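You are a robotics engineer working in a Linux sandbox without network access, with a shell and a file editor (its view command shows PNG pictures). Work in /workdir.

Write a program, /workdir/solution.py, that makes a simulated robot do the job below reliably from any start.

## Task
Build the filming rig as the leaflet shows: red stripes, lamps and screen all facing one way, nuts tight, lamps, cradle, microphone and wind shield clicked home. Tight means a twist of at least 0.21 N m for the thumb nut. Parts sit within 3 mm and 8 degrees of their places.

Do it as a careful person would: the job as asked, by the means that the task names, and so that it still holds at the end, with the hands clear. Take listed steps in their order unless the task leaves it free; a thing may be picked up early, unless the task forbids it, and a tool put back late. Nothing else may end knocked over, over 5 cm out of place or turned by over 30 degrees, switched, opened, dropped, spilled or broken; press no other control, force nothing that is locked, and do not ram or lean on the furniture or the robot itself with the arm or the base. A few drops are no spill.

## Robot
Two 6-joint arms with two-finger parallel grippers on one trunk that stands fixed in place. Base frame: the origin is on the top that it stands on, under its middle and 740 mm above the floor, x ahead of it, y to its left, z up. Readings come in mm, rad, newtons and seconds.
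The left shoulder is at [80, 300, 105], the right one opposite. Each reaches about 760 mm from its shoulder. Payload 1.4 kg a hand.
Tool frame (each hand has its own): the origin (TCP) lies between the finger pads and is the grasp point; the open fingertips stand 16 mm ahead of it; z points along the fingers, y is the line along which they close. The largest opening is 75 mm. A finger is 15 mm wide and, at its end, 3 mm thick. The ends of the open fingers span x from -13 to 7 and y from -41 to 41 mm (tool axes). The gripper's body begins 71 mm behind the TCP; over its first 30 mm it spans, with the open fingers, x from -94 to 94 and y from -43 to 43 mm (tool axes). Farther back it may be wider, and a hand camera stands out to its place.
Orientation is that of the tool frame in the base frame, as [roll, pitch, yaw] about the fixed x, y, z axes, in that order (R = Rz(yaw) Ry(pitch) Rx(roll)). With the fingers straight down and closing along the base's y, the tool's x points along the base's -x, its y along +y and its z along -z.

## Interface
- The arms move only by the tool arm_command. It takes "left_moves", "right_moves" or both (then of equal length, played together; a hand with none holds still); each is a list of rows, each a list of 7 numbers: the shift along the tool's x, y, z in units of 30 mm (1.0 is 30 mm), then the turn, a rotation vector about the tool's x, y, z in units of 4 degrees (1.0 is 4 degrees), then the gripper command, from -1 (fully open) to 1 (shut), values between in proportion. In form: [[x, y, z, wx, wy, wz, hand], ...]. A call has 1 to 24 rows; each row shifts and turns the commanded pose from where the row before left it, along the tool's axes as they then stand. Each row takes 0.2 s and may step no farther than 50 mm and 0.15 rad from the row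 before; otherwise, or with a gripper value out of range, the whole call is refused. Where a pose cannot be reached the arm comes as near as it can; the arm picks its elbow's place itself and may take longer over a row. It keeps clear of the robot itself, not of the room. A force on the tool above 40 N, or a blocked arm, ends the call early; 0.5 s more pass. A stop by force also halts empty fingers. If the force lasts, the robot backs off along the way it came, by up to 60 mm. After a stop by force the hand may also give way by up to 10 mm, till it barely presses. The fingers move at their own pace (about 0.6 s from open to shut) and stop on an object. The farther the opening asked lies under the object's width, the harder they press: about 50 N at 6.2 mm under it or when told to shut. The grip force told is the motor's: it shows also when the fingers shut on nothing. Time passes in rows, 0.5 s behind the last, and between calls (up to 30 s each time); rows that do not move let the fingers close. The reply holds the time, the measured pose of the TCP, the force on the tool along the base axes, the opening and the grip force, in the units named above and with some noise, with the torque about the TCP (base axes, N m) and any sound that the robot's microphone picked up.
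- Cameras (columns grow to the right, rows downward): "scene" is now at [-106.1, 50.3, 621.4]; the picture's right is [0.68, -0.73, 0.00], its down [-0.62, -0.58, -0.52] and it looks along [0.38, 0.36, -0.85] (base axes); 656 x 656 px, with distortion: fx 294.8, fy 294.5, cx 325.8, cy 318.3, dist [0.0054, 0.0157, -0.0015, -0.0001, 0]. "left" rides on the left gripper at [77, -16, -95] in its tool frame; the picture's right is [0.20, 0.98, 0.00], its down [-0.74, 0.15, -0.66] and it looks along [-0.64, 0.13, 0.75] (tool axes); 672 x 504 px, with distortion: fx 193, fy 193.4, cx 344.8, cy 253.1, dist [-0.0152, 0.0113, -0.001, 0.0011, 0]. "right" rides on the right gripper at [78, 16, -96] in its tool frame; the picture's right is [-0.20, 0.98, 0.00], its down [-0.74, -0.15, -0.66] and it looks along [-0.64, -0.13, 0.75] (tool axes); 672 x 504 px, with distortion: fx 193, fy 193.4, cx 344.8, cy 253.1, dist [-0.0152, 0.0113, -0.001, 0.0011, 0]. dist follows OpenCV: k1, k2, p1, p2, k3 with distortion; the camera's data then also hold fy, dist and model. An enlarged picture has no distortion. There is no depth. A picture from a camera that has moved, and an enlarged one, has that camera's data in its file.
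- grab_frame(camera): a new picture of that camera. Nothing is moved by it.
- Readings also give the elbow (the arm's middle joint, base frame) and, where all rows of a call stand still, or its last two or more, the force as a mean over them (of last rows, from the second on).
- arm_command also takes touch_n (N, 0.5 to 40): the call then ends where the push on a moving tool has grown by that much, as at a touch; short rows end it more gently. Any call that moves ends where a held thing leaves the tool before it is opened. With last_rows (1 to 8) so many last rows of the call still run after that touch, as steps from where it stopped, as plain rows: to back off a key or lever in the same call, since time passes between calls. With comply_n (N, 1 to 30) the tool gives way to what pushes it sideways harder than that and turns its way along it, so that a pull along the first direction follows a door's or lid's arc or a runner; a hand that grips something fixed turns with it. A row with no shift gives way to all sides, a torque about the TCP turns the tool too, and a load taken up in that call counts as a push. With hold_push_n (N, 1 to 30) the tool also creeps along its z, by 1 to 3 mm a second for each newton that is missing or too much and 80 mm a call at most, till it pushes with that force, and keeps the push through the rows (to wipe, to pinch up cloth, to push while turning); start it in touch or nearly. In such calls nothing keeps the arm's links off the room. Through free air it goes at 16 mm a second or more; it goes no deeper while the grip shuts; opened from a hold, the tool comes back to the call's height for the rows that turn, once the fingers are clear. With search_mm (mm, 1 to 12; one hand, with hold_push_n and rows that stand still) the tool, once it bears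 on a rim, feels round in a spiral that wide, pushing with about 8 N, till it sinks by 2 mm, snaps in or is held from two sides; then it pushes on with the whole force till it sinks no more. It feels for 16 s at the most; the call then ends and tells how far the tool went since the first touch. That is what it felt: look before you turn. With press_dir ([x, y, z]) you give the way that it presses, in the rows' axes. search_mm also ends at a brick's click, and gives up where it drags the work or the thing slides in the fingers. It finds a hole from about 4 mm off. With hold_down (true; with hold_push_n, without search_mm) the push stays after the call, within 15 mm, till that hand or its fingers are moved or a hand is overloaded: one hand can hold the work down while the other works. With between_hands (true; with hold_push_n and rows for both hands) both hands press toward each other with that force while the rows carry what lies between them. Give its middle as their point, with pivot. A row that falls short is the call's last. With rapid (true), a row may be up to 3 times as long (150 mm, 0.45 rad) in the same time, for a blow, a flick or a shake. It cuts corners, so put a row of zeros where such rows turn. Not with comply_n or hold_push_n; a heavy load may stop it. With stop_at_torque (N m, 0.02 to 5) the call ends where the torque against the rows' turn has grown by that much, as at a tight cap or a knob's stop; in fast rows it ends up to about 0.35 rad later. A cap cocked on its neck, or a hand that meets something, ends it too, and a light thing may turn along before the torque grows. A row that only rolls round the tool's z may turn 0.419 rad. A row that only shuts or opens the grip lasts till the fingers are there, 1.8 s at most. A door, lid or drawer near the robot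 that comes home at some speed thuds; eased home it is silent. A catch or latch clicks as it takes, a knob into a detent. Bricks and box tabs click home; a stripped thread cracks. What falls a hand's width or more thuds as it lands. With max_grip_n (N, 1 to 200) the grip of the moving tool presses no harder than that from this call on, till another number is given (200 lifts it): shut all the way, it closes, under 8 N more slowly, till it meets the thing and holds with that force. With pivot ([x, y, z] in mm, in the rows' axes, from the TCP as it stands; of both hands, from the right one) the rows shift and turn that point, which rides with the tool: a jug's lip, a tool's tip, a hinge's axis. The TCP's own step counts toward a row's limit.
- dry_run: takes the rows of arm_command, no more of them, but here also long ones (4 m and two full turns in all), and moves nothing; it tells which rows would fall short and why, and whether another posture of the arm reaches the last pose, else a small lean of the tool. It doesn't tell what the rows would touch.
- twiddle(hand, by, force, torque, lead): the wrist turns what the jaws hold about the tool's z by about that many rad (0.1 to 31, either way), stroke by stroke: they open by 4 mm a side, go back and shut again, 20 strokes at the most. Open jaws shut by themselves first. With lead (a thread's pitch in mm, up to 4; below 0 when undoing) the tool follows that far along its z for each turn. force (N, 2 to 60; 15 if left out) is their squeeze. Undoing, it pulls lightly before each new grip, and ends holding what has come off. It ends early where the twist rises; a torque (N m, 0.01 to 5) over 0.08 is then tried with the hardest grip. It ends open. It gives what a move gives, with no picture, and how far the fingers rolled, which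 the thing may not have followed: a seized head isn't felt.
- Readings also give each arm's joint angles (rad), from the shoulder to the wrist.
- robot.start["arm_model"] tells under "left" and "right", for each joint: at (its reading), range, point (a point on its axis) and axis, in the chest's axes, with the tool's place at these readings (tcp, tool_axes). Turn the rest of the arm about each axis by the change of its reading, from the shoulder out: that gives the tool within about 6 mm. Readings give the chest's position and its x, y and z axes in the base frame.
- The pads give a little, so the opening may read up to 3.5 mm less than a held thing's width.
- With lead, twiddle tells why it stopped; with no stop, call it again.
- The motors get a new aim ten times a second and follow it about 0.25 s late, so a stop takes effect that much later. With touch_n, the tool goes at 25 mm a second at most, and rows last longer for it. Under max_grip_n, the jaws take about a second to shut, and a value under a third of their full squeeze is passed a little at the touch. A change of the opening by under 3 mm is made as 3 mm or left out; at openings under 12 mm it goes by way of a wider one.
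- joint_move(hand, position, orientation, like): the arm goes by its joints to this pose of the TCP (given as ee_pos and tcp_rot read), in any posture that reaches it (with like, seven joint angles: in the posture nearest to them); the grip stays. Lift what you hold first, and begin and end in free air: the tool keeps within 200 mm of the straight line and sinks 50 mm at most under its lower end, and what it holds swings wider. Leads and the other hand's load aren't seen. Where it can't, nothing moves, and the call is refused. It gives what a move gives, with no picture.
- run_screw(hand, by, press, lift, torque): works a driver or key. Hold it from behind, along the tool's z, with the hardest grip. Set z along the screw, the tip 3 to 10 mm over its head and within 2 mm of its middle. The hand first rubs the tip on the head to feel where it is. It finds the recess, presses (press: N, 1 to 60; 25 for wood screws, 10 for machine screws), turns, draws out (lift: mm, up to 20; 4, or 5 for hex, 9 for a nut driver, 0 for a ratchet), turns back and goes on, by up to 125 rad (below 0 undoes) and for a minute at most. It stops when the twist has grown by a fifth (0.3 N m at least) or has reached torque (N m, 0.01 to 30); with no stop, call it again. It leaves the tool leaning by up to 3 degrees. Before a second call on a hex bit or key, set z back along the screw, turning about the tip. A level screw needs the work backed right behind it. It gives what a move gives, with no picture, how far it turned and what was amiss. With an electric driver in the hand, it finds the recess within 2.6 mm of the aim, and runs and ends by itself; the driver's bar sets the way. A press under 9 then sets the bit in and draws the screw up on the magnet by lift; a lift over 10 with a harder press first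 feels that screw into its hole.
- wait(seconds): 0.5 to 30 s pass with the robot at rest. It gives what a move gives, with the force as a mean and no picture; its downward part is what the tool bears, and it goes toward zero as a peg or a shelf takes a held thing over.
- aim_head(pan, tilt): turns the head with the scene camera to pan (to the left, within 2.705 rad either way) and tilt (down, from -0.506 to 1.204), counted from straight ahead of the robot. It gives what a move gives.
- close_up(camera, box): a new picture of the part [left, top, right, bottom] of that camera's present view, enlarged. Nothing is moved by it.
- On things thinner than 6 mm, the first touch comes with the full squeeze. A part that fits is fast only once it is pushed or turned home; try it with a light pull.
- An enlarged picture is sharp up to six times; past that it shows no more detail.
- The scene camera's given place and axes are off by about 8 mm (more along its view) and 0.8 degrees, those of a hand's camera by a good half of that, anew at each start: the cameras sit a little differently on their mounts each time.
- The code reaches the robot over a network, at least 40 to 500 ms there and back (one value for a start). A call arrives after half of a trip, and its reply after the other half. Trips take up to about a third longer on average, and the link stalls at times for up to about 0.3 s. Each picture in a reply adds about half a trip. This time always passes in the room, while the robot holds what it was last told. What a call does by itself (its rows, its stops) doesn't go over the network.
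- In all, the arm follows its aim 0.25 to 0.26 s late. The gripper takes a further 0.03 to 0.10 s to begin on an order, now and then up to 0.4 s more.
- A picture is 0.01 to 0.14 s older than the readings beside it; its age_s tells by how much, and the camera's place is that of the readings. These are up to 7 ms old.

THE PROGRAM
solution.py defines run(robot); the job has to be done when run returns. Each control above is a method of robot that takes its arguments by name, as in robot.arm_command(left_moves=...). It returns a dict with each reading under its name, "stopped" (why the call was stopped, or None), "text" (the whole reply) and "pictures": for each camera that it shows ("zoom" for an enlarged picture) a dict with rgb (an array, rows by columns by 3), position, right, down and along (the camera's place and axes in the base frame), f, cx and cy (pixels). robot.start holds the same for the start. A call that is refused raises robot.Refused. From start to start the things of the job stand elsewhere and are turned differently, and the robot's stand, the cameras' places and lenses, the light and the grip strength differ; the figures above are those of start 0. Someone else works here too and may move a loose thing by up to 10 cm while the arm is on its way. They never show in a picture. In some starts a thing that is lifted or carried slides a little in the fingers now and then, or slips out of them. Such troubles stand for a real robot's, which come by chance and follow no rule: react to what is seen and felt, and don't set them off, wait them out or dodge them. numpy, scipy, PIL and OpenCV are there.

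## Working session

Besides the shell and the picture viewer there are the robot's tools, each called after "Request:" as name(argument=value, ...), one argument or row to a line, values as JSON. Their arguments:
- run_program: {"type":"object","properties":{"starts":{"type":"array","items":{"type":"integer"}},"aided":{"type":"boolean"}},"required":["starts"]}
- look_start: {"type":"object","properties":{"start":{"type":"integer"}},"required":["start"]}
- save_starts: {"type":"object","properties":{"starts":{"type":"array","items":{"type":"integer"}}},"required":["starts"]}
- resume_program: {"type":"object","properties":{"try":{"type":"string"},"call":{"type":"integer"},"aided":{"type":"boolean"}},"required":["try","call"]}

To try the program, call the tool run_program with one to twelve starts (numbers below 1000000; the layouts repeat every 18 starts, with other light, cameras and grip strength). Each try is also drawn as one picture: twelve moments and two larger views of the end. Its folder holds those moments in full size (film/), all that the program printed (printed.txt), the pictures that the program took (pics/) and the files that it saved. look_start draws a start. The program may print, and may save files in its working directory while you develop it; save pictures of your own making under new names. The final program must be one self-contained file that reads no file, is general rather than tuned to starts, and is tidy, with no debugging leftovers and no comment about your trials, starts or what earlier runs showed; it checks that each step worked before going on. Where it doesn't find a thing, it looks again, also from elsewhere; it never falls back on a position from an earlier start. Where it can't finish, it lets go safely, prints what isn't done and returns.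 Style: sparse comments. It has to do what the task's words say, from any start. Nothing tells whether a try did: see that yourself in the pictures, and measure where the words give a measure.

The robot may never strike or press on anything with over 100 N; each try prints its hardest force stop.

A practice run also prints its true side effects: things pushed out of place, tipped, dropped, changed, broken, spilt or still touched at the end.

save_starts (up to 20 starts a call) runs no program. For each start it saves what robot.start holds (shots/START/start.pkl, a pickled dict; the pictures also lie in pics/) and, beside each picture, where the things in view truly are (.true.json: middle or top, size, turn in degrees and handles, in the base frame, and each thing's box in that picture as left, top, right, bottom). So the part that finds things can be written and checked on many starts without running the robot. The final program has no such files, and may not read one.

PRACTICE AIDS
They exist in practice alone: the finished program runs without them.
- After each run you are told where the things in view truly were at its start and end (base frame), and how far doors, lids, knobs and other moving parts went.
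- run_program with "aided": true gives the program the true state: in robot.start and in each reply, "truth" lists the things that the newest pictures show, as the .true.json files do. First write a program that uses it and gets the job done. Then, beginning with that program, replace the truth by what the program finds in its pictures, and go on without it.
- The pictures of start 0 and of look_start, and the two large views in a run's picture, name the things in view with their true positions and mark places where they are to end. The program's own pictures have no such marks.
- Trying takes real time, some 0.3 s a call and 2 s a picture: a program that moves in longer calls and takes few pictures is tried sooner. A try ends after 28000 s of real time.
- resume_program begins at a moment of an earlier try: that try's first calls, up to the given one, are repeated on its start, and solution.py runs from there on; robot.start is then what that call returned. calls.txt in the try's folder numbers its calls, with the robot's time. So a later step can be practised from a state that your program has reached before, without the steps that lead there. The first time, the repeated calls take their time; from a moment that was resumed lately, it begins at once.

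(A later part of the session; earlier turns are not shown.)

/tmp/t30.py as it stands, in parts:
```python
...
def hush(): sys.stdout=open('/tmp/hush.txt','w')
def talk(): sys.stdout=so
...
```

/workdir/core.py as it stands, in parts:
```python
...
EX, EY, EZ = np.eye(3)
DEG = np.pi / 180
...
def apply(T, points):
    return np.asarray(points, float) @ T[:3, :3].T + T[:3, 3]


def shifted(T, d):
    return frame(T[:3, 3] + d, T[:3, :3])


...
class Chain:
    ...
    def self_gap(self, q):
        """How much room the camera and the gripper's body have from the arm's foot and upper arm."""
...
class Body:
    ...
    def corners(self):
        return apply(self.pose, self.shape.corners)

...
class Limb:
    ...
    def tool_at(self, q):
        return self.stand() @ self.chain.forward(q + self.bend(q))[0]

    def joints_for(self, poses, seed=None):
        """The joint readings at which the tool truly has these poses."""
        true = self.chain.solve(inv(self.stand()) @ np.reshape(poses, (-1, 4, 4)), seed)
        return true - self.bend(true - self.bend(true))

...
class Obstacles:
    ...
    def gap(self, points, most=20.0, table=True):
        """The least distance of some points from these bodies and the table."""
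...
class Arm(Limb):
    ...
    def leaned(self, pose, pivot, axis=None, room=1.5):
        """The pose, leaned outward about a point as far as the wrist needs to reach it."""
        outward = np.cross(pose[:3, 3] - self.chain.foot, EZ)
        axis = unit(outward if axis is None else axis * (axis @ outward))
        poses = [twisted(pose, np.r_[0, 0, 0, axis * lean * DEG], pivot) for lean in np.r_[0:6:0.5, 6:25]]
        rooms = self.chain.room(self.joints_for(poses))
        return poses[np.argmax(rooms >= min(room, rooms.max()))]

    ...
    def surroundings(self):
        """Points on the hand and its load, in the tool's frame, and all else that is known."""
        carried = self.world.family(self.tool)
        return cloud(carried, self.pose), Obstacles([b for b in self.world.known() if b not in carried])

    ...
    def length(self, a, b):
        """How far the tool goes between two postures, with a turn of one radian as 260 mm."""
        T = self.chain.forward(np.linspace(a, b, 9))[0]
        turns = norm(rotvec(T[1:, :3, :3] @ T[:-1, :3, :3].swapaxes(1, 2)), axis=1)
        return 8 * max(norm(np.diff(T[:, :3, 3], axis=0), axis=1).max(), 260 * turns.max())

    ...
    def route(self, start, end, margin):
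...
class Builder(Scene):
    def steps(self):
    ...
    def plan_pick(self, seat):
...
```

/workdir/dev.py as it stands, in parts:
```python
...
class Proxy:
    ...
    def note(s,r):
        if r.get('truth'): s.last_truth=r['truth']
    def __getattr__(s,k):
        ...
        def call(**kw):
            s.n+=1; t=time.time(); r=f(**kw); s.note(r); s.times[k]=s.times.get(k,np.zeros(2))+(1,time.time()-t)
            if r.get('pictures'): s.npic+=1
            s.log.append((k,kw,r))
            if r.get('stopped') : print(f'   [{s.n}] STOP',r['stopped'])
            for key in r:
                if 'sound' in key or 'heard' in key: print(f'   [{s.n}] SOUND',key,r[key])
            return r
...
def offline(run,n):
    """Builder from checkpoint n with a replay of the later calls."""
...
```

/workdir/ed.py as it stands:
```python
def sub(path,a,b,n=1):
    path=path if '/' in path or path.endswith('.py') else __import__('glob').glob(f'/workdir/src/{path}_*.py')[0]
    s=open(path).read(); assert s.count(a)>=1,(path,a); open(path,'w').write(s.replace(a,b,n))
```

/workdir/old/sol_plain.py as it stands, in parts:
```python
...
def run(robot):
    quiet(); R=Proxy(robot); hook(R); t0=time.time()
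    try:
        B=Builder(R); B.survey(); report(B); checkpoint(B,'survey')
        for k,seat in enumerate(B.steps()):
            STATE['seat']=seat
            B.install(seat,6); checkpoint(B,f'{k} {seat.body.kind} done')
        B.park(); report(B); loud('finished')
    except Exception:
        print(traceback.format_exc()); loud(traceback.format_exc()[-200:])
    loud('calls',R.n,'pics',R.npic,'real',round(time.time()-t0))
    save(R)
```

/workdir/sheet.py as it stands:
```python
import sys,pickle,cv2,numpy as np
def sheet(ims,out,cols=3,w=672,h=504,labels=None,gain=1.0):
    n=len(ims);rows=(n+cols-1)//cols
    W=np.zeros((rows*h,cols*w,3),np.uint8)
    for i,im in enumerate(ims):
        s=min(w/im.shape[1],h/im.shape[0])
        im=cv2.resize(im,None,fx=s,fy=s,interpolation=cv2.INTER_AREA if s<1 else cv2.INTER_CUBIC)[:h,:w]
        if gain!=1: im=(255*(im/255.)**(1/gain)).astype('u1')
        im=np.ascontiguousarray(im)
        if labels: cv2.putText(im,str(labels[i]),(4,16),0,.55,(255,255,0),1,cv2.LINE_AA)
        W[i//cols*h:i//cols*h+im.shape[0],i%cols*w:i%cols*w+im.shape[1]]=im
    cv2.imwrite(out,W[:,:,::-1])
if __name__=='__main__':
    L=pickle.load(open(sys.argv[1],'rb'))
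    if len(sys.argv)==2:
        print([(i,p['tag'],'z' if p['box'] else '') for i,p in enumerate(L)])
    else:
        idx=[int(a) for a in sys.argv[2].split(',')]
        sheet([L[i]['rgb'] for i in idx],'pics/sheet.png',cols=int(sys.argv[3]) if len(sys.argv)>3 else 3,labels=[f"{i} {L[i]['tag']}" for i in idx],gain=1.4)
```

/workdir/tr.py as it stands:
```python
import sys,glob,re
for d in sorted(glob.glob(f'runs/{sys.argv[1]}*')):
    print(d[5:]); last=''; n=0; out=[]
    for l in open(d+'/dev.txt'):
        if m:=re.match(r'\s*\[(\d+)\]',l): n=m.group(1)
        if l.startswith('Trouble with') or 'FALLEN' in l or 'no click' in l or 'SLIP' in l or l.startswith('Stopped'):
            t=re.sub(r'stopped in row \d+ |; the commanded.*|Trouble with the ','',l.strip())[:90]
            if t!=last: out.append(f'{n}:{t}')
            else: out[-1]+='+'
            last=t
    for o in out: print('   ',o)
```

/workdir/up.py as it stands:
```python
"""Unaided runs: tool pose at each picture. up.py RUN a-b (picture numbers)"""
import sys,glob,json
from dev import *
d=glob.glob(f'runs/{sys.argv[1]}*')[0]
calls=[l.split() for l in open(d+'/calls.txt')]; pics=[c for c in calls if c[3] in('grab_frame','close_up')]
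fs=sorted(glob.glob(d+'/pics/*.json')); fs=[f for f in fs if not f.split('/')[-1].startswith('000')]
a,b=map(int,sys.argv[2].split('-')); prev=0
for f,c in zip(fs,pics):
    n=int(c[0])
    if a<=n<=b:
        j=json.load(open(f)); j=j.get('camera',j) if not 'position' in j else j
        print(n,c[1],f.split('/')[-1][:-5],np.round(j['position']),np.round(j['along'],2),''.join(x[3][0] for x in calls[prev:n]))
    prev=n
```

```bash
cd /workdir; sed -i "s#fs=sorted(glob.glob(d+'/pics/\*.json'));#fs=sorted(glob.glob(d+'/pics/*.json'),key=lambda f:int(f.split('/')[-1].split('_')[0]));#" up.py; python3 up.py 030_start1002 690-870
```

```text
691 1097.7 748_left [ 47.   4. 187.] [ 0.68 -0.08 -0.72] awawaawg
698 1111.3 756_left [106. 439. 253.] [ 0.76  0.13 -0.63] jaaaawg
702 1119.6 760_left [ 73. 290. 281.] [ 0.95  0.1  -0.29] jawg
706 1128.0 764_left [247. 365. 286.] [ 0.47 -0.6  -0.65] jawg
711 1140.4 769_left [272. 232. 298.] [ 0.28  0.64 -0.71] jaawg
715 1148.7 773_left [277. 284. 285.] [ 0.79  0.1  -0.6 ] jawg
719 1155.9 777_left [182.  82. 300.] [ 0.67  0.2  -0.72] jawg
723 1165.6 782_left [179. 375. 288.] [ 0.34  0.72 -0.61] jawg
728 1179.2 787_left [246. 175. 289.] [-0.15 -0.76 -0.63] jaawg
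733 1190.6 792_left [239. 537. 283.] [ 0.81 -0.   -0.58] jaawg
737 1200.4 796_left [302. 142. 277.] [ 0.72 -0.45 -0.52] jawg
742 1211.8 801_left [276. 538. 286.] [-0.22  0.75 -0.63] jaawg
747 1224.5 806_left [218.  57. 281.] [ 0.52 -0.67 -0.53] jaawg
752 1237.2 812_left [298. 546. 261.] [ 0.63  0.69 -0.36] jaawg
756 1243.3 816_left [286. 623. 246.] [ 0.3   0.93 -0.22] jawg
761 1254.1 821_left [248. 185. 318.] [ 0.    0.55 -0.84] jaawg
765 1263.7 825_left [176. 238. 286.] [ 0.78  0.06 -0.62] jawg
769 1272.0 829_left [ 85. 385. 257.] [ 0.75  0.17 -0.64] jawg
772 1275.5 832_zoom [ 86. 386. 249.] [ 0.73  0.16 -0.66] awc
775 1278.5 835_zoom [ 86. 386. 245.] [ 0.74  0.16 -0.66] awc
785 1291.2 845_left [ 81. 381. 271.] [ 0.78  0.2  -0.6 ] awaaaaaawg
790 1303.4 851_left [ 26. -84. 211.] [ 0.69 -0.05 -0.72] jaawg
793 1306.5 854_zoom [ 26. -86. 200.] [ 0.69 -0.04 -0.72] awc
796 1309.9 857_zoom [ 26. -86. 164.] [ 0.69 -0.05 -0.72] awc
802 1317.0 863_left [ 28. -87. 186.] [ 0.69 -0.04 -0.72] awaawg
806 1324.7 867_left [101. 110. 270.] [ 0.71  0.12 -0.7 ] jawg
809 1328.3 870_zoom [101. 108. 260.] [ 0.71  0.13 -0.7 ] awc
812 1331.3 873_zoom [102. 108. 256.] [ 0.71  0.13 -0.7 ] awc
822 1343.4 883_left [103. 109. 283.] [ 0.72  0.12 -0.69] awaaaaaawg
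826 1352.2 887_left [ 59. -95. 153.] [ 0.9  -0.05 -0.43] jawg
829 1355.0 890_zoom [ 58. -95. 145.] [ 0.9  -0.05 -0.43] awc
832 1357.8 893_zoom [ 58. -96. 124.] [ 0.9  -0.05 -0.43] awc
838 1364.6 900_left [ 58. -94. 147.] [ 0.9  -0.05 -0.43] awaawg
844 1379.6 906_left [ 29. 367. 267.] [ 0.96  0.24 -0.17] jaaawg
847 1383.2 909_zoom [ 36. 373. 262.] [ 0.95  0.22 -0.23] awc
850 1386.1 912_zoom [ 37. 375. 261.] [ 0.95  0.21 -0.24] awc
860 1399.1 922_left [ 45. 386. 258.] [ 0.92  0.19 -0.33] awaaaaaawg
861 1400.1 923_zoom [ 45. 386. 258.] [ 0.92  0.19 -0.33] c
867 1412.6 929_left [ 74.  -0. 154.] [ 0.9  -0.05 -0.43] jaaawg
870 1415.3 932_zoom [ 74.  -0. 141.] [ 0.9  -0.05 -0.43] awc
```

```bash
cd /workdir; cat > upv.py <<'E'
import sys,glob,cv2
from sheet import sheet
d=glob.glob(f'runs/{sys.argv[1]}*')[0]; ns=sys.argv[2].split(',')
fs=[glob.glob(d+f'/pics/{n}_*.png')[0] for n in ns]
sheet([cv2.imread(f)[:,:,::-1] for f in fs],'pics/sheet.png',cols=int(sys.argv[3]),labels=ns)
E
sed -n 676,704p runs/030_start1002/calls.txt | tr '\n' ';'; python3 up.py 030_start1002 640-692; python3 upv.py 030_start1002 748,756,760,764 2
```

```text
676 1081.8 s wait;677 1082.0 s grab_frame;678 1084.0 s arm_command;679 1085.1 s wait;680 1085.3 s close_up;681 1087.2 s arm_command;682 1088.4 s wait;683 1088.5 s close_up;684 1090.0 s arm_command;685 1091.1 s wait;686 1092.0 s arm_command;687 1093.2 s wait;688 1094.7 s arm_command;689 1096.3 s arm_command;690 1097.5 s wait;691 1097.7 s grab_frame;692 1100.5 s joint_move;693 1101.6 s arm_command;694 1107.1 s arm_command;695 1108.5 s arm_command;696 1110.0 s arm_command;697 1111.2 s wait;698 1111.3 s grab_frame;699 1115.1 s joint_move;700 1118.3 s arm_command;701 1119.5 s wait;702 1119.6 s grab_frame;703 1123.0 s joint_move;704 1126.7 s arm_command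;641 1031.7 695_left [242. 512. 211.] [-0.19  0.65 -0.74] aaaaaaaaaajawg
644 1034.5 698_zoom [243. 513. 202.] [-0.19  0.65 -0.74] awc
647 1038.1 701_zoom [242. 514. 145.] [-0.19  0.65 -0.73] awc
653 1044.8 707_left [243. 514. 165.] [-0.19  0.64 -0.74] awaawg
657 1052.3 712_left [200. 223. 260.] [-0.02  0.65 -0.76] jawg
660 1055.5 715_zoom [208. 223. 249.] [-0.08  0.64 -0.77] awc
663 1058.6 718_zoom [209. 224. 244.] [-0.08  0.64 -0.77] awc
672 1070.6 727_left [181. 224. 292.] [ 0.15  0.65 -0.74] awaaaaawg
677 1082.0 734_left [ 47.   6. 218.] [ 0.68 -0.08 -0.73] jaawg
680 1085.3 737_zoom [ 44.  13. 200.] [ 0.69 -0.07 -0.72] awc
683 1088.5 740_zoom [ 44.  14. 163.] [ 0.69 -0.07 -0.72] awc
691 1097.7 748_left [ 47.   4. 187.] [ 0.68 -0.08 -0.72] awawaawg
```

View /workdir/pics/sheet.png

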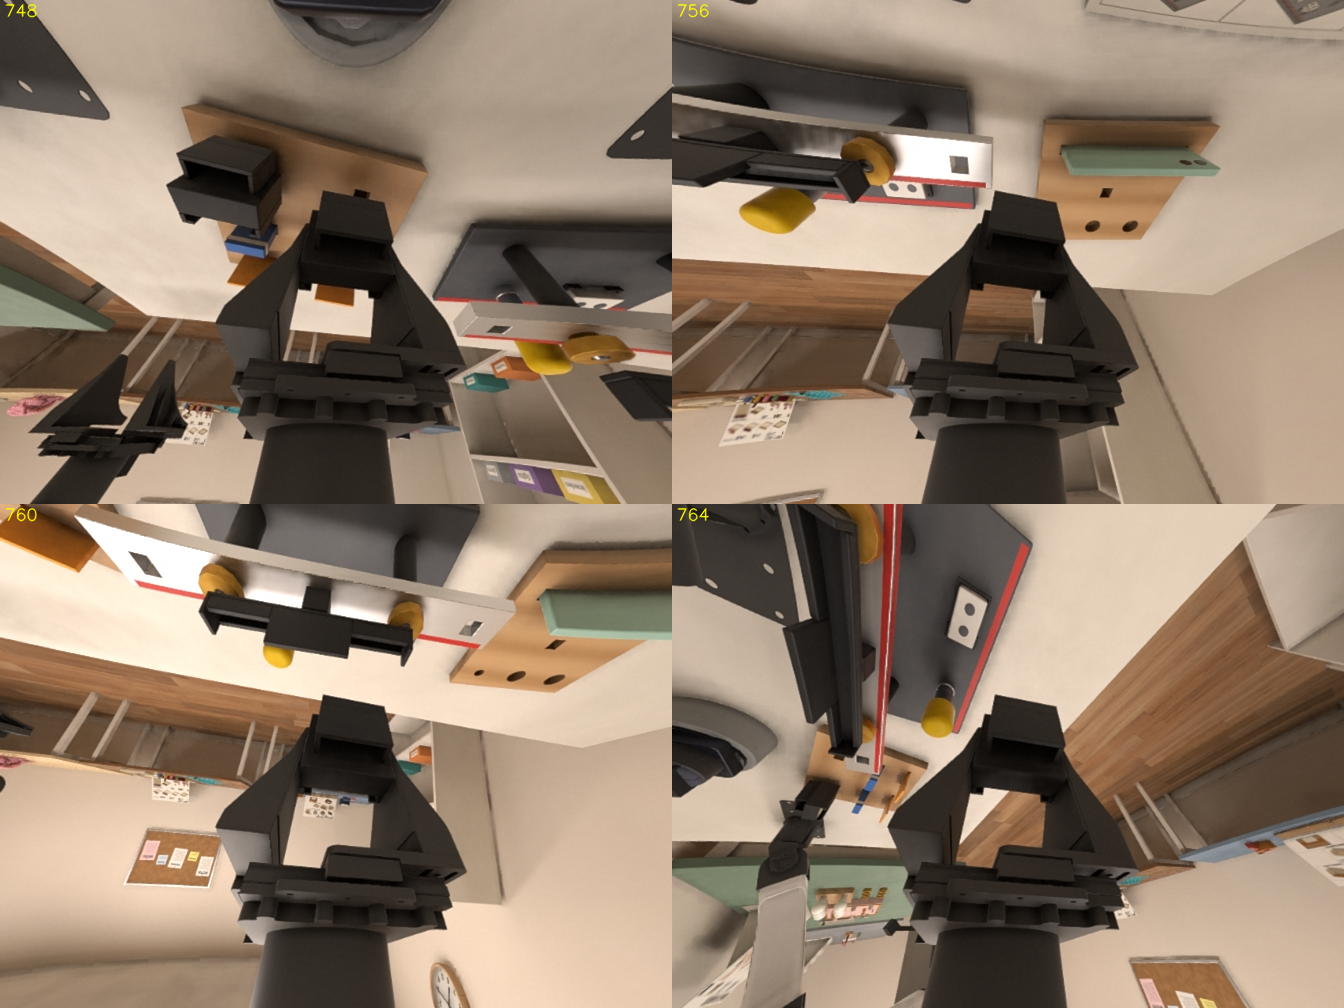

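```bash
cd /workdir; python3 up.py 030_start1004 660-800 | cut -c1-100 | head -40; sed -e 's/B.install(seat,6)/B.install(seat)/' old/sol_plain.py > solution.py; sed -i "s/^    try:\$/    recover=Builder.recover\n    def recover2(B,body): checkpoint(B,f'{body.kind} trouble'); return recover(B,body)\n    Builder.recover=recover2\n    travel=Arm.travel\n    def travel2(a,goal,*k,**kw):\n        if STATE.get('seat') and STATE['seat'].body.kind in ('lamp','phone') and a.width: checkpoint(B,'travel')\n        return travel(a,goal,*k,**kw)\n    Arm.travel=travel2\n    try:/" solution.py; cat solution.py; cp solution.py old/sol_log.py; python3 - <<'E'
from ed import sub
sub('dev.py','''            s.n+=1; t=time.time(); r=f(**kw); s.note(r);''','''            s.n+=1; t=time.time()
            try: r=f(**kw)
            except s.Refused as e: s.n-=1; print(f'   [{s.n}] REFUSED',k,str(e)[:300]); raise
            s.note(r);''')
E
```

```text
661 1160.4 720_zoom [213. 221. 245.] [-0.11  0.65 -0.76] awc
664 1163.8 723_zoom [214. 221. 240.] [-0.12  0.65 -0.75] awc
673 1177.7 732_left [188. 221. 288.] [ 0.11  0.66 -0.75] awaaaaawg
685 1198.7 745_left [ 69.  73. 151.] [ 0.92 -0.29 -0.26] jaajawaajawg
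688 1202.2 748_zoom [ 68.  73. 142.] [ 0.92 -0.3  -0.26] awc
691 1206.1 751_zoom [ 67.  71. 106.] [ 0.92 -0.3  -0.26] awc
697 1213.8 757_left [ 68.  73. 125.] [ 0.92 -0.29 -0.26] awaawg
704 1228.6 765_left [ 78. 421. 212.] [ 0.96  0.14 -0.23] jaaaawg
707 1232.3 768_zoom [ 81. 419. 200.] [ 0.96  0.14 -0.23] awc
710 1235.5 771_zoom [ 81. 419. 197.] [ 0.96  0.14 -0.23] awc
721 1251.2 782_left [ 82. 419. 226.] [ 0.96  0.14 -0.22] awaaaaaaawg
727 1265.0 788_left [ 51. -22. 201.] [ 0.73 -0.23 -0.65] jaaawg
730 1268.5 791_zoom [ 52. -24. 192.] [ 0.73 -0.23 -0.64] awc
733 1272.3 794_zoom [ 51. -25. 154.] [ 0.74 -0.23 -0.64] awc
739 1280.2 800_left [ 52. -24. 174.] [ 0.73 -0.21 -0.64] awaawg
743 1288.5 805_left [109. 149. 262.] [ 0.75  0.11 -0.65] jawg
746 1292.8 808_zoom [108. 148. 250.] [ 0.75  0.12 -0.65] awc
749 1296.1 811_zoom [108. 148. 247.] [ 0.75  0.11 -0.65] awc
759 1309.5 821_left [111. 148. 276.] [ 0.75  0.12 -0.65] awaaaaaawg
763 1318.4 825_left [ 89. -43. 152.] [ 0.87 -0.27 -0.42] jawg
766 1321.8 828_zoom [ 88. -42. 142.] [ 0.87 -0.27 -0.42] awc
769 1325.0 831_zoom [ 88. -44. 122.] [ 0.87 -0.27 -0.42] awc
775 1333.0 837_left [ 89. -43. 148.] [ 0.87 -0.27 -0.42] awaawg
782 1348.8 844_left [ 66. 412. 287.] [ 0.93  0.16 -0.33] jaaaawg
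785 1352.6 848_zoom [ 70. 415. 277.] [ 0.91  0.14 -0.38] awc
788 1356.1 851_zoom [ 71. 415. 275.] [ 0.91  0.15 -0.38] awc
798 1370.1 861_left [ 74. 419. 266.] [ 0.9   0.14 -0.41] awaaaaaawg
799 1371.3 862_zoom [ 74. 419. 266.] [ 0.9   0.14 -0.41] c
import sys; sys.path.insert(0,'/workdir')
from dev import *
def run(robot):
    quiet(); R=Proxy(robot); hook(R); t0=time.time()
    recover=Builder.recover
    def recover2(B,body): checkpoint(B,f'{body.kind} trouble'); return recover(B,body)
    Builder.recover=recover2
    travel=Arm.travel
    def travel2(a,goal,*k,**kw):
        if STATE.get('seat') and STATE['seat'].body.kind in ('lamp','phone') and a.width: checkpoint(B,'travel')
        return travel(a,goal,*k,**kw)
    Arm.travel=travel2
    try:
        B=Builder(R); B.survey(); report(B); checkpoint(B,'survey')
        for k,seat in enumerate(B.steps()):
            STATE['seat']=seat
            B.install(seat); checkpoint(B,f'{k} {seat.body.kind} done')
        B.park(); report(B); loud('finished')
    except Exception:
        print(traceback.format_exc()); loud(traceback.format_exc()[-200:])
    loud('calls',R.n,'pics',R.npic,'real',round(time.time()-t0))
    save(R)
```

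```bash
cd /workdir; sed -n 668,678p runs/030_start1002/calls.txt | tr '\n' ';'; echo; sed -n 668,686p runs/030_start1004/calls.txt | tr '\n' ';'; python3 upv.py 030_start1002 712,727,734 3; cp pics/sheet.png pics/sheet_a.png; python3 upv.py 030_start1004 732,745 2; cat src/40_arm.py
```

```text
668 1065.2 s arm_command;669 1066.2 s arm_command;670 1069.3 s arm_command;671 1070.5 s wait;672 1070.6 s grab_frame;673 1072.4 s joint_move;674 1077.3 s arm_command;675 1080.6 s arm_command;676 1081.8 s wait;677 1082.0 s grab_frame;678 1084.0 s arm_command;
668 1170.2 s arm_command;669 1171.5 s arm_command;670 1172.7 s arm_command;671 1176.0 s arm_command;672 1177.4 s wait;673 1177.7 s grab_frame;674 1179.9 s joint_move;675 1183.7 s arm_command;676 1185.0 s arm_command;677 1186.7 s joint_move;678 1187.9 s arm_command;679 1189.2 s wait;680 1190.3 s arm_command;681 1191.6 s arm_command;682 1193.0 s joint_move;683 1197.0 s arm_command;684 1198.3 s wait;685 1198.7 s grab_frame;686 1200.6 s arm_command;

def pose_in(reply, side):
    return frame(reply[side + "_ee_pos"], Rotation.from_euler("xyz", reply[side + "_tcp_rot"]).as_matrix())


class Chain:
    """An arm's kinematics, for many postures at once."""
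    JOINTS = [0, 1, 3, 4, 5, 6]

    def __init__(self, start, side):
        model, chest = start["arm_model"][side], np.array(start["chest position"])
        self.mount = inv(pose_in(start, side)) @ pose_of(start["pictures"][side])
        self.at, self.range, point, axis = (np.array(model[key], float)[self.JOINTS]
                                            for key in ("at", "range", "point", "axis"))
        self.point, self.axis = point + chest, unit(axis)
        self.tool = frame(model["tcp"] + chest, Rotation.from_matrix(np.transpose(model["tool_axes"])).as_matrix())
        self.foot = self.point[0] * (1, 1, 0)
        self.range[2, 0] = 26 * DEG     # a straight elbow is hard to steer

    def forward(self, q):
        """The tool's pose, and a point on each joint's axis with its direction."""
        q = np.asarray(q, float)
        T = np.tile(np.eye(4), q.shape[:-1] + (1, 1))
        points, axes = [], []
        for i, (point, axis) in enumerate(zip(self.point, self.axis)):
            points.append(T[..., :3, :3] @ point + T[..., :3, 3])
            axes.append(T[..., :3, :3] @ axis)
            K, angle = np.cross(np.eye(3), axis), (q[..., i] - self.at[i])[..., None, None]
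            turn = np.tile(np.eye(4), q.shape[:-1] + (1, 1))
            turn[..., :3, :3] += np.sin(angle) * K + (1 - np.cos(angle)) * (K @ K)
            turn[..., :3, 3] = point - turn[..., :3, :3] @ point
            T = T @ turn
        return T @ self.tool, np.stack(points, -2), np.stack(axes, -2)

    def guess(self, goals):
        """Rough joint angles, with the elbow up."""
        wrist = goals[:, :3] @ (-44, 0, -165, 1) - self.foot
        bearing, reach = np.arctan2(wrist[:, 1], wrist[:, 0]), norm(wrist[:, :2], axis=1)
        roll = wrap(np.arctan2(-goals[:, 0, 1], goals[:, 1, 1]) - bearing, 2 * np.pi)
        tilt = np.arctan2((goals[:, :2, 2] * unit(wrist[:, :2])).sum(1), -goals[:, 2, 2])
        shoulder, elbow, mirror = (reach - 275) / 270, 1.85 - (reach - 285) / 240, np.sign(self.axis[0, 2])
        return np.c_[mirror * bearing, shoulder, elbow, np.pi - tilt - shoulder - elbow, 0 * roll + np.pi / 2, -mirror * roll]

    def solve(self, goals, seed=None, within=0.1):
        """Joint angles for each goal, whatever the joints' ranges; NaN where the arm is too short."""
        goals = np.reshape(goals, (-1, 4, 4))
        q = np.array(np.broadcast_to(self.guess(goals) if seed is None else seed, (len(goals), 6)))
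        for _ in range(25):
            T, points, axes = self.forward(q)
            miss = np.c_[goals[:, :3, 3] - T[:, :3, 3], 200 * rotvec(goals[:, :3, :3] @ T[:, :3, :3].swapaxes(1, 2))]
            if np.abs(miss).max() < 0.005:
                break
            J = np.concatenate([np.cross(axes, T[:, None, :3, 3] - points), 200 * axes], 2)
            step = np.linalg.solve(J @ J.swapaxes(1, 2) + 25 * np.eye(6), J @ miss[..., None])[..., 0]
            q += step / np.maximum(1, np.abs(step).max(1, keepdims=True) / 0.5)
            q[:, 2] = np.maximum(q[:, 2], 0.1)
        return np.where(np.abs(miss).max(1, keepdims=True) < within, q, np.nan)

    def room(self, q):
        """How far the joints are from their limits, in degrees; the elbow's count half."""
        room = np.minimum(q - self.range[:, 0], self.range[:, 1] - q) * (1, 1, 0.5, 1, 1, 1)
        return np.nan_to_num(room.min(-1), nan=-9) / DEG

    def load(self, q):
        """A rough measure of gravity's torque at each joint, in N m."""
        T, points, axes = self.forward(q)
        hand = T[..., :3, :3] @ (-40, 0, -110) + T[..., :3, 3]
        lumps = [(points[..., 1:3, :].mean(-2), 13, 1), (points[..., 2:4, :].mean(-2), 10, 2),
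                 (points[..., 4, :], 4.5, 3), (points[..., 5, :], 4, 4), (hand, 6, 5)]
        return sum((np.cross(at[..., None, :] - points, -EZ * weight / 1000) * axes).sum(-1) * (np.arange(6) <= joint)
                   for at, weight, joint in lumps)

    def self_gap(self, q):
        """How much room the camera and the gripper's body have from the arm's foot and upper arm."""
        T, points, _ = self.forward(q)
        marks = np.array([self.mount[:3, 3]] + [(x, y, -85) for x in (-85, -40, 0) for y in (-35, 35)])
        marks = marks @ T[..., :3, :3].swapaxes(-1, -2) + T[..., None, :3, 3]
        gaps = []
        for a, b, radius in ((points[..., 1:2, :], points[..., 2:3, :], (62,) + (76,) * 6),
                             (self.foot, self.foot + 105 * EZ, (83,) + (93,) * 6)):
            along = np.clip(((marks - a) * (b - a)).sum(-1) / ((b - a) ** 2).sum(-1), 0, 1)
            gaps.append((norm(marks - a - along[..., None] * (b - a), axis=-1) - radius).min(-1))
        return np.minimum(*gaps)
```

View /workdir/pics/sheet_a.png

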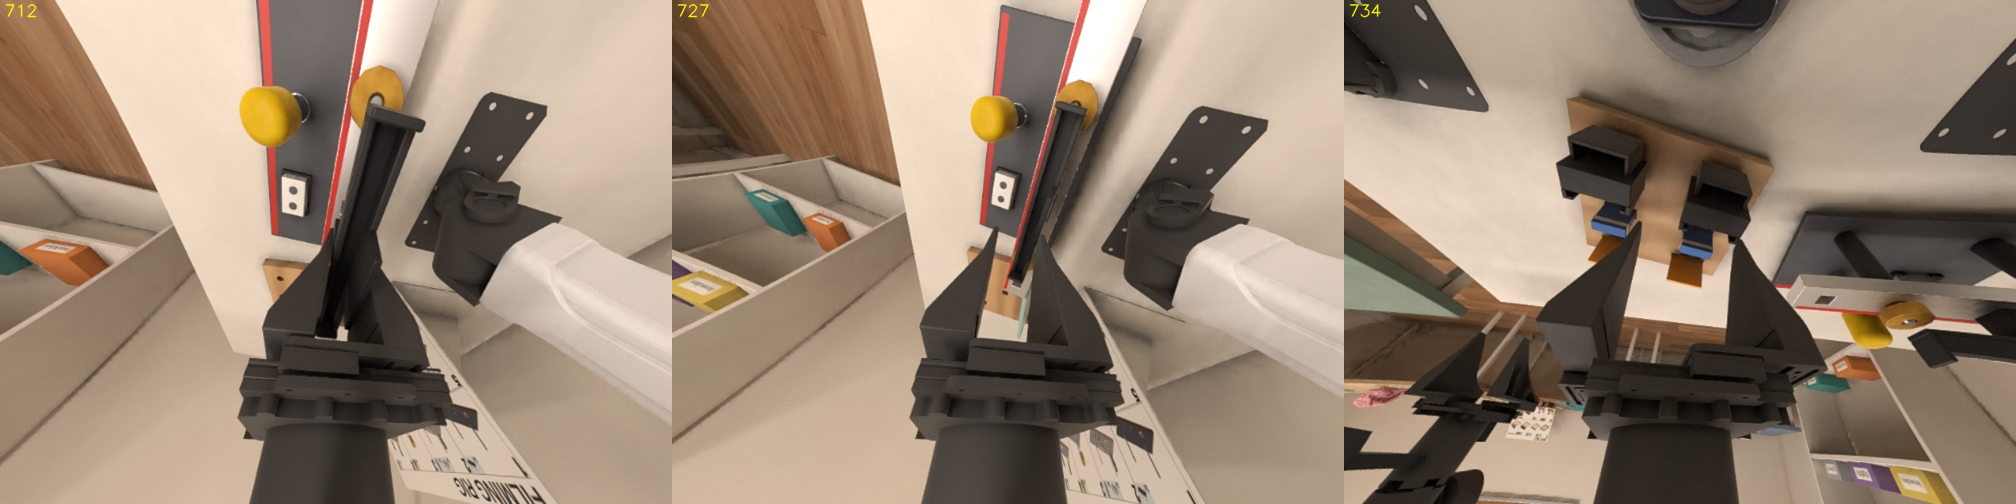

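Request:
run_program(
  starts=[1002,1004,1007,1001],
  aided=true,
)

```text
start 1002: the program ran to its end; ended at 1622 s after 1043 calls; force stops 0; side effects: none; picture: runs/031_start1002/film.png
truly, at the start (base frame, mm): rig base middle [240.0, 300.0, 61.0], turned 90.0 degrees; cross bar middle [406.0, 294.0, 7.0], turned 94.0 degrees; spacer tube middle [285.0, 589.0, 44.0], turned 98.0 degrees; battery pack middle [177.0, -83.0, 31.0], turned 78.0 degrees; warm filter middle [226.0, -93.0, 35.0], turned 78.0 degrees; spacer tube middle [277.0, 651.0, 44.0], turned 98.0 degrees; battery pack middle [197.0, 11.0, 31.0], turned 78.0 degrees; warm filter middle [246.0, 1.0, 35.0], turned 78.0 degrees; smartphone middle [172.0, 573.0, 40.0], turned 98.0 degrees; shutter remote middle [364.0, -41.0, 9.0], turned 124.0 degrees; thumb nut middle [393.0, 507.0, 8.0], turned 71.0 degrees; video lamp middle [115.0, -70.0, 44.0], turned 78.0 degrees; thumb nut middle [457.0, 577.0, 8.0], turned 96.0 degrees; video lamp middle [134.0, 24.0, 44.0], turned 78.0 degrees; phone cradle middle [226.0, 581.0, 45.0], turned 98.0 degrees; stick microphone middle [294.0, 528.0, 49.0], turned 98.0 degrees
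truly, at the end (base frame, mm): rig base middle [240.0, 300.0, 61.0], turned 90.0 degrees; cross bar middle [200.0, 301.0, 99.0], turned 90.0 degrees; spacer tube middle [200.0, 225.0, 52.0], turned 45.0 degrees; battery pack middle [183.0, 436.0, 155.0], turned 89.0 degrees; warm filter middle [212.0, 436.0, 151.0], turned 90.0 degrees; spacer tube middle [199.0, 375.0, 52.0], turned 90.0 degrees; battery pack middle [184.0, 166.0, 155.0], turned 90.0 degrees; warm filter middle [213.0, 166.0, 151.0], turned 90.0 degrees; smartphone middle [200.0, 300.0, 170.0], turned 90.0 degrees; shutter remote middle [270.0, 345.0, 21.0], turned 90.0 degrees; thumb nut middle [200.0, 225.0, 113.0], turned -19.0 degrees; video lamp middle [196.0, 166.0, 130.0], turned 90.0 degrees; thumb nut middle [200.0, 375.0, 113.0], turned 68.0 degrees; video lamp middle [196.0, 436.0, 130.0], turned 90.0 degrees; phone cradle middle [200.0, 301.0, 131.0], turned 90.0 degrees; stick microphone middle [270.0, 250.0, 55.0], turned 60.0 degrees
finished
calls 1043 pics 197 real 2775

start 1004: the program ran to its end; ended at 1768 s after 1032 calls; force stops 0; side effects: none; picture: runs/031_start1004/film.png
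truly, at the start (base frame, mm): rig base middle [240.0, 300.0, 61.0], turned 90.0 degrees; cross bar middle [409.0, 283.0, 7.0], turned 103.0 degrees; spacer tube middle [284.0, 589.0, 44.0], turned 88.0 degrees; battery pack middle [198.0, -70.0, 31.0], turned 65.0 degrees; warm filter middle [243.0, -91.0, 35.0], turned 65.0 degrees; spacer tube middle [286.0, 651.0, 44.0], turned 88.0 degrees; battery pack middle [238.0, 17.0, 31.0], turned 65.0 degrees; warm filter middle [283.0, -4.0, 35.0], turned 65.0 degrees; smartphone middle [169.0, 593.0, 40.0], turned 88.0 degrees; shutter remote middle [432.0, -12.0, 9.0], turned 73.0 degrees; thumb nut middle [431.0, 478.0, 8.0], turned 116.0 degrees; video lamp middle [140.0, -44.0, 44.0], turned 65.0 degrees; thumb nut middle [357.0, 583.0, 8.0], turned 100.0 degrees; video lamp middle [180.0, 44.0, 44.0], turned 65.0 degrees; phone cradle middle [224.0, 591.0, 45.0], turned 88.0 degrees; stick microphone middle [282.0, 527.0, 49.0], turned 88.0 degrees
truly, at the end (base frame, mm): rig base middle [240.0, 300.0, 61.0], turned 90.0 degrees; cross bar middle [199.0, 300.0, 99.0], turned 90.0 degrees; spacer tube middle [201.0, 225.0, 52.0], turned 30.0 degrees; battery pack middle [183.0, 436.0, 155.0], turned 90.0 degrees; warm filter middle [212.0, 435.0, 151.0], turned 90.0 degrees; spacer tube middle [200.0, 375.0, 52.0], turned 90.0 degrees; battery pack middle [183.0, 165.0, 155.0], turned 90.0 degrees; warm filter middle [212.0, 165.0, 151.0], turned 90.0 degrees; smartphone middle [199.0, 301.0, 170.0], turned 90.0 degrees; shutter remote middle [271.0, 344.0, 21.0], turned 90.0 degrees; thumb nut middle [200.0, 375.0, 113.0], turned 101.0 degrees; video lamp middle [196.0, 165.0, 130.0], turned 90.0 degrees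; thumb nut middle [200.0, 225.0, 113.0], turned -18.0 degrees; video lamp middle [195.0, 435.0, 130.0], turned 90.0 degrees; phone cradle middle [199.0, 300.0, 131.0], turned 90.0 degrees; stick microphone middle [270.0, 250.0, 55.0], turned 60.0 degrees
finished
calls 1032 pics 195 real 2928

start 1007: the program ran to its end; ended at 1802 s after 1150 calls; force stops 0; side effects: none; picture: runs/031_start1007/film.png
truly, at the start (base frame, mm): rig base middle [240.0, 300.0, 61.0], turned 90.0 degrees; cross bar middle [390.0, 327.0, 7.0], turned 77.0 degrees; spacer tube middle [237.0, 628.0, 44.0], turned 80.0 degrees; battery pack middle [228.0, -65.0, 31.0], turned 104.0 degrees; warm filter middle [276.0, -53.0, 35.0], turned 104.0 degrees; spacer tube middle [247.0, 689.0, 44.0], turned 80.0 degrees; battery pack middle [205.0, 28.0, 31.0], turned 104.0 degrees; warm filter middle [253.0, 40.0, 35.0], turned 104.0 degrees; smartphone middle [124.0, 647.0, 40.0], turned 80.0 degrees; shutter remote middle [367.0, -29.0, 9.0], turned 90.0 degrees; thumb nut middle [232.0, 485.0, 8.0], turned 111.0 degrees; video lamp middle [166.0, -80.0, 44.0], turned 104.0 degrees; thumb nut middle [333.0, 573.0, 8.0], turned 64.0 degrees; video lamp middle [143.0, 13.0, 44.0], turned 104.0 degrees; phone cradle middle [178.0, 638.0, 45.0], turned 80.0 degrees; stick microphone middle [227.0, 567.0, 49.0], turned 80.0 degrees
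truly, at the end (base frame, mm): rig base middle [240.0, 300.0, 61.0], turned 90.0 degrees; cross bar middle [200.0, 300.0, 99.0], turned 90.0 degrees; spacer tube middle [201.0, 225.0, 52.0], turned 30.0 degrees; battery pack middle [183.0, 435.0, 155.0], turned 90.0 degrees; warm filter middle [212.0, 435.0, 151.0], turned 90.0 degrees; battery pack middle [184.0, 165.0, 155.0], turned 90.0 degrees; warm filter middle [213.0, 165.0, 151.0], turned 90.0 degrees; smartphone middle [200.0, 300.0, 170.0], turned 90.0 degrees; shutter remote middle [270.0, 344.0, 21.0], turned 90.0 degrees; thumb nut middle [200.0, 375.0, 113.0], turned 70.0 degrees; video lamp middle [197.0, 165.0, 130.0], turned 90.0 degrees; thumb nut middle [200.0, 225.0, 113.0], turned -20.0 degrees; video lamp middle [196.0, 435.0, 130.0], turned 90.0 degrees; phone cradle middle [200.0, 300.0, 131.0], turned 90.0 degrees; stick microphone middle [270.0, 250.0, 55.0], turned -15.0 degrees; wind shield middle [270.0, 250.0, 91.0], turned 115.0 degrees
finished
calls 1150 pics 214 real 3062

start 1001: the program ran to its end; ended at 1969 s after 1099 calls; force stops 0; side effects: none; picture: runs/031_start1001/film.png
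truly, at the start (base frame, mm): rig base middle [240.0, 400.0, 61.0], turned 90.0 degrees; cross bar middle [396.0, 402.0, 7.0], turned 104.0 degrees; spacer tube middle [254.0, 692.0, 44.0], turned 82.0 degrees; battery pack middle [172.0, 58.0, 31.0], turned 62.0 degrees; warm filter middle [216.0, 34.0, 35.0], turned 62.0 degrees; spacer tube middle [263.0, 753.0, 44.0], turned 82.0 degrees; battery pack middle [218.0, 142.0, 31.0], turned 62.0 degrees; warm filter middle [261.0, 119.0, 35.0], turned 62.0 degrees; smartphone middle [141.0, 708.0, 40.0], turned 82.0 degrees; shutter remote middle [433.0, 179.0, 9.0], turned 90.0 degrees; thumb nut middle [446.0, 601.0, 8.0], turned 71.0 degrees; video lamp middle [116.0, 88.0, 44.0], turned 62.0 degrees; thumb nut middle [342.0, 639.0, 8.0], turned 54.0 degrees; video lamp middle [161.0, 173.0, 44.0], turned 62.0 degrees; phone cradle middle [195.0, 700.0, 45.0], turned 82.0 degrees; stick microphone middle [246.0, 630.0, 49.0], turned 82.0 degrees
truly, at the end (base frame, mm): rig base middle [240.0, 400.0, 61.0], turned 90.0 degrees; cross bar middle [200.0, 400.0, 99.0], turned 90.0 degrees; spacer tube middle [200.0, 324.0, 52.0], turned 60.0 degrees; battery pack middle [183.0, 535.0, 155.0], turned 90.0 degrees; warm filter middle [212.0, 535.0, 151.0], turned 91.0 degrees; spacer tube middle [200.0, 475.0, 52.0], turned 61.0 degrees; battery pack middle [183.0, 265.0, 155.0], turned 90.0 degrees; warm filter middle [212.0, 265.0, 151.0], turned 90.0 degrees; smartphone middle [245.0, 478.0, 30.0], turned 85.0 degrees; shutter remote middle [271.0, 446.0, 22.0], turned 90.0 degrees; thumb nut middle [200.0, 475.0, 113.0], turned 73.0 degrees; video lamp middle [196.0, 265.0, 130.0], turned 90.0 degrees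; thumb nut middle [200.0, 325.0, 113.0], turned 9.0 degrees; video lamp middle [196.0, 535.0, 130.0], turned 90.0 degrees; phone cradle middle [200.0, 400.0, 131.0], turned 90.0 degrees; stick microphone middle [270.0, 350.0, 55.0], turned 15.0 degrees
nt(B,f'{k} {seat.body.kind} done')
    ~~~~~~~~~^^^^^^
  File "/workdir/core.py", line 1996, in install
    raise Trouble(f"the {body.kind} cannot be set in")
core.Trouble: the phone cannot be set in

calls 1099 pics 222 real 3362
```

```bash
cd /workdir; cp core.py solution.py; ps aux --sort=-%cpu | head -5 | cut -c1-200; python3 tr.py 031; grep -h REFUSED runs/031*/dev.txt | cut -c1-330 | sort | uniq -c | sort -rn | head -20
```

```text
USER       PID %CPU %MEM    VSZ   RSS TTY      STAT START   TIME COMMAND
root         1  0.4  0.3  67244 14944 ?        S<Ll Dec26   4:17 /process_api --firecracker-init --addr 0.0.0.0:2024 --max-ws-buffer-size 32768 --block-local-connections --log-vsock-port 5002 --contro
root       674  0.4  0.0      0     0 ?        I    Dec26   4:15 [kdamond.0]
root        43  0.0  0.0      0     0 ?        SN   Dec26   0:09 [khugepaged]
031_start1001
    1002:phone: it is not in its place.
    1099:phone: there is no way to hold it.++++++++
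031_start1002
031_start1004
031_start1007
    992:phone: (right hand): the arm was blocked+++++
```

```bash
cd /workdir; for s in 1002 1004; do grep -A8 "8 cradle done" runs/031_start$s/dev.txt | cut -c1-150; done; cat > /tmp/t32.py <<'E'
import sys; sys.path.insert(0,'/workdir'); sys.path.insert(0,'/tmp')
from t30 import *
import re
def show(B,a,path):
    pts,room=a.surroundings()
    for p,q in pairwise(path):
        qs=np.linspace(p,q,int(a.length(p,q)/25)+2); print(' leg',(p/DEG).round(),'->',(q/DEG).round(),len(qs))
        for x in qs[:12]:
            T=a.tool_at(x); P=apply(T,pts); print('    ',T[:3,3].round(),'lean',round(np.arccos(-T[2,2])/DEG),'gap',round(room.gap(P,40),1),'self',a.chain.self_gap(x).round(),'room',a.chain.room(x).round())
for run in sys.argv[1:]:
    n=int(re.findall(r'== \[(\d+)\] t=\d+ 8 cradle',open(f'runs/{run}/dev.txt').read())[0])
    hush(); B,R=offline(run,n); talk(); seat=list(B.steps())[9]; a,g=B.plan_pick(seat); b=seat.body
    pose=b.pose@g.pose; pose=shifted(pose,(b.corners[:,2].max()-pose[2,3]+30)*EZ); goal=a.leaned(pose,pose[:3,3])
    print(run,'errors',a.errors[0]/DEG,'gap now',a.gap,'aim',g.width+16); show(B,a,a.route(a.q,a.joints_for(goal)[0],14))
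E
python3 /tmp/t32.py 031_start1002 031_start1004
```

```text
== [691] t=1109 8 cradle done
  [693] t1116 approach/travel2/travel at [127.  25. 109.] F [-0. -1. -0.] gap 69.9 0.0
   [695] fit lamp tray+6 0.78 moved [ 1.1 -0.5  0.3] 0.2deg 0.4s
   [695] fit base+9 0.73 moved [ 0.1 -0.  -0.1] 0.0deg 0.4s
  [696] t1119 pick/move/follow at [129.  23. 102.] F [1. 1. 0.] gap 69.9 0.1
   [698] fit lamp tray+6 0.77 moved [0.6 0.6 0.3] 0.1deg 0.3s
   [698] agreement lamp 0.83
   [698] agreement lamp 0.83
  [699] t1123 seize/move/follow at [129.  24.  65.] F [ 0. -0.  1.] gap 69.9 0.1
== [668] t=1185 8 cradle done
  [670] t1194 approach/travel2/travel at [177.  43. 130.] F [-1.  2. -2.] gap 69.1 0.1
  [671] t1195 approach/travel2/travel at [178.  44. 111.] F [-2.  2. -1.] gap 69.1 0.1
   [673] fit lamp tray+6 0.82 moved [ 0.8 -0.4  0.1] 0.1deg 0.4s
   [673] fit base+9 0.79 moved [-0.   0.   0.1] 0.0deg 0.4s
  [674] t1198 pick/move/follow at [178.  42. 101.] F [ 1. -0.  1.] gap 69.1 0.1
   [676] fit lamp tray+6 0.77 moved [1.  0.5 0.3] 0.2deg 0.3s
   [676] agreement lamp 0.88
   [676] agreement lamp 0.88
031_start1002 errors [0.   0.09 0.77 1.75 1.71 1.33] gap now 69.9 aim 69.6
 leg [ -1. -42. 114.  79.  88.  -2.] -> [ 70.   6. 100.  69.  91.  57.] 18
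     [179. 303. 194.] lean 26 gap 12.3 self 34.0 room 9.0
     [188. 291. 194.] lean 25 gap 11.8 self 39.0 room 9.0
     [195. 278. 193.] lean 23 gap 16.2 self 46.0 room 10.0
     [202. 265. 191.] lean 22 gap 21.3 self 53.0 room 10.0
     [207. 250. 189.] lean 21 gap 25.6 self 60.0 room 11.0
     [212. 234. 187.] lean 19 gap 28.8 self 69.0 room 12.0
     [214. 217. 184.] lean 18 gap 31.0 self 77.0 room 12.0
     [216. 199. 180.] lean 16 gap 22.7 self 87.0 room 13.0
     [215. 181. 176.] lean 15 gap 21.4 self 96.0 room 13.0
     [213. 163. 171.] lean 14 gap 29.7 self 106.0 room 14.0
     [209. 144. 166.] lean 12 gap 40 self 116.0 room 15.0
     [203. 125. 160.] lean 11 gap 34.8 self 125.0 room 15.0
031_start1004 errors [ 0.    0.99 -0.37  1.    0.48 -0.06] gap now 30.1 aim 69.6
 leg [-26. -39. 116.  86.  83.  65.] -> [62.  3. 99. 69. 94. 37.] 22
     [192. 302. 193.] lean 18 gap 4.8 self 70.0 room 2.0
     [198. 296. 193.] lean 17 gap 4.1 self 73.0 room 3.0
     [204. 290. 193.] lean 17 gap 6.9 self 77.0 room 3.0
     [210. 283. 192.] lean 16 gap 10.8 self 80.0 room 4.0
     [215. 275. 191.] lean 15 gap 15.2 self 83.0 room 5.0
     [221. 266. 190.] lean 15 gap 20.0 self 87.0 room 6.0
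     [225. 256. 189.] lean 14 gap 26.3 self 90.0 room 7.0
     [230. 245. 187.] lean 14 gap 31.8 self 94.0 room 7.0
     [233. 234. 185.] lean 13 gap 27.9 self 98.0 room 8.0
     [236. 221. 183.] lean 13 gap 25.9 self 102.0 room 9.0
     [238. 208. 180.] lean 13 gap 27.5 self 106.0 room 10.0
     [239. 194. 177.] lean 12 gap 33.0 self 110.0 room 11.0
 leg [62.  3. 99. 69. 94. 37.] -> [ 62.   3. 103.  65.  94.  37.] 2
     [178.  42. 130.] lean 10 gap 34.4 self 152.0 room 19.0
     [178.  42. 110.] lean 10 gap 14.4 self 153.0 room 23.0
```

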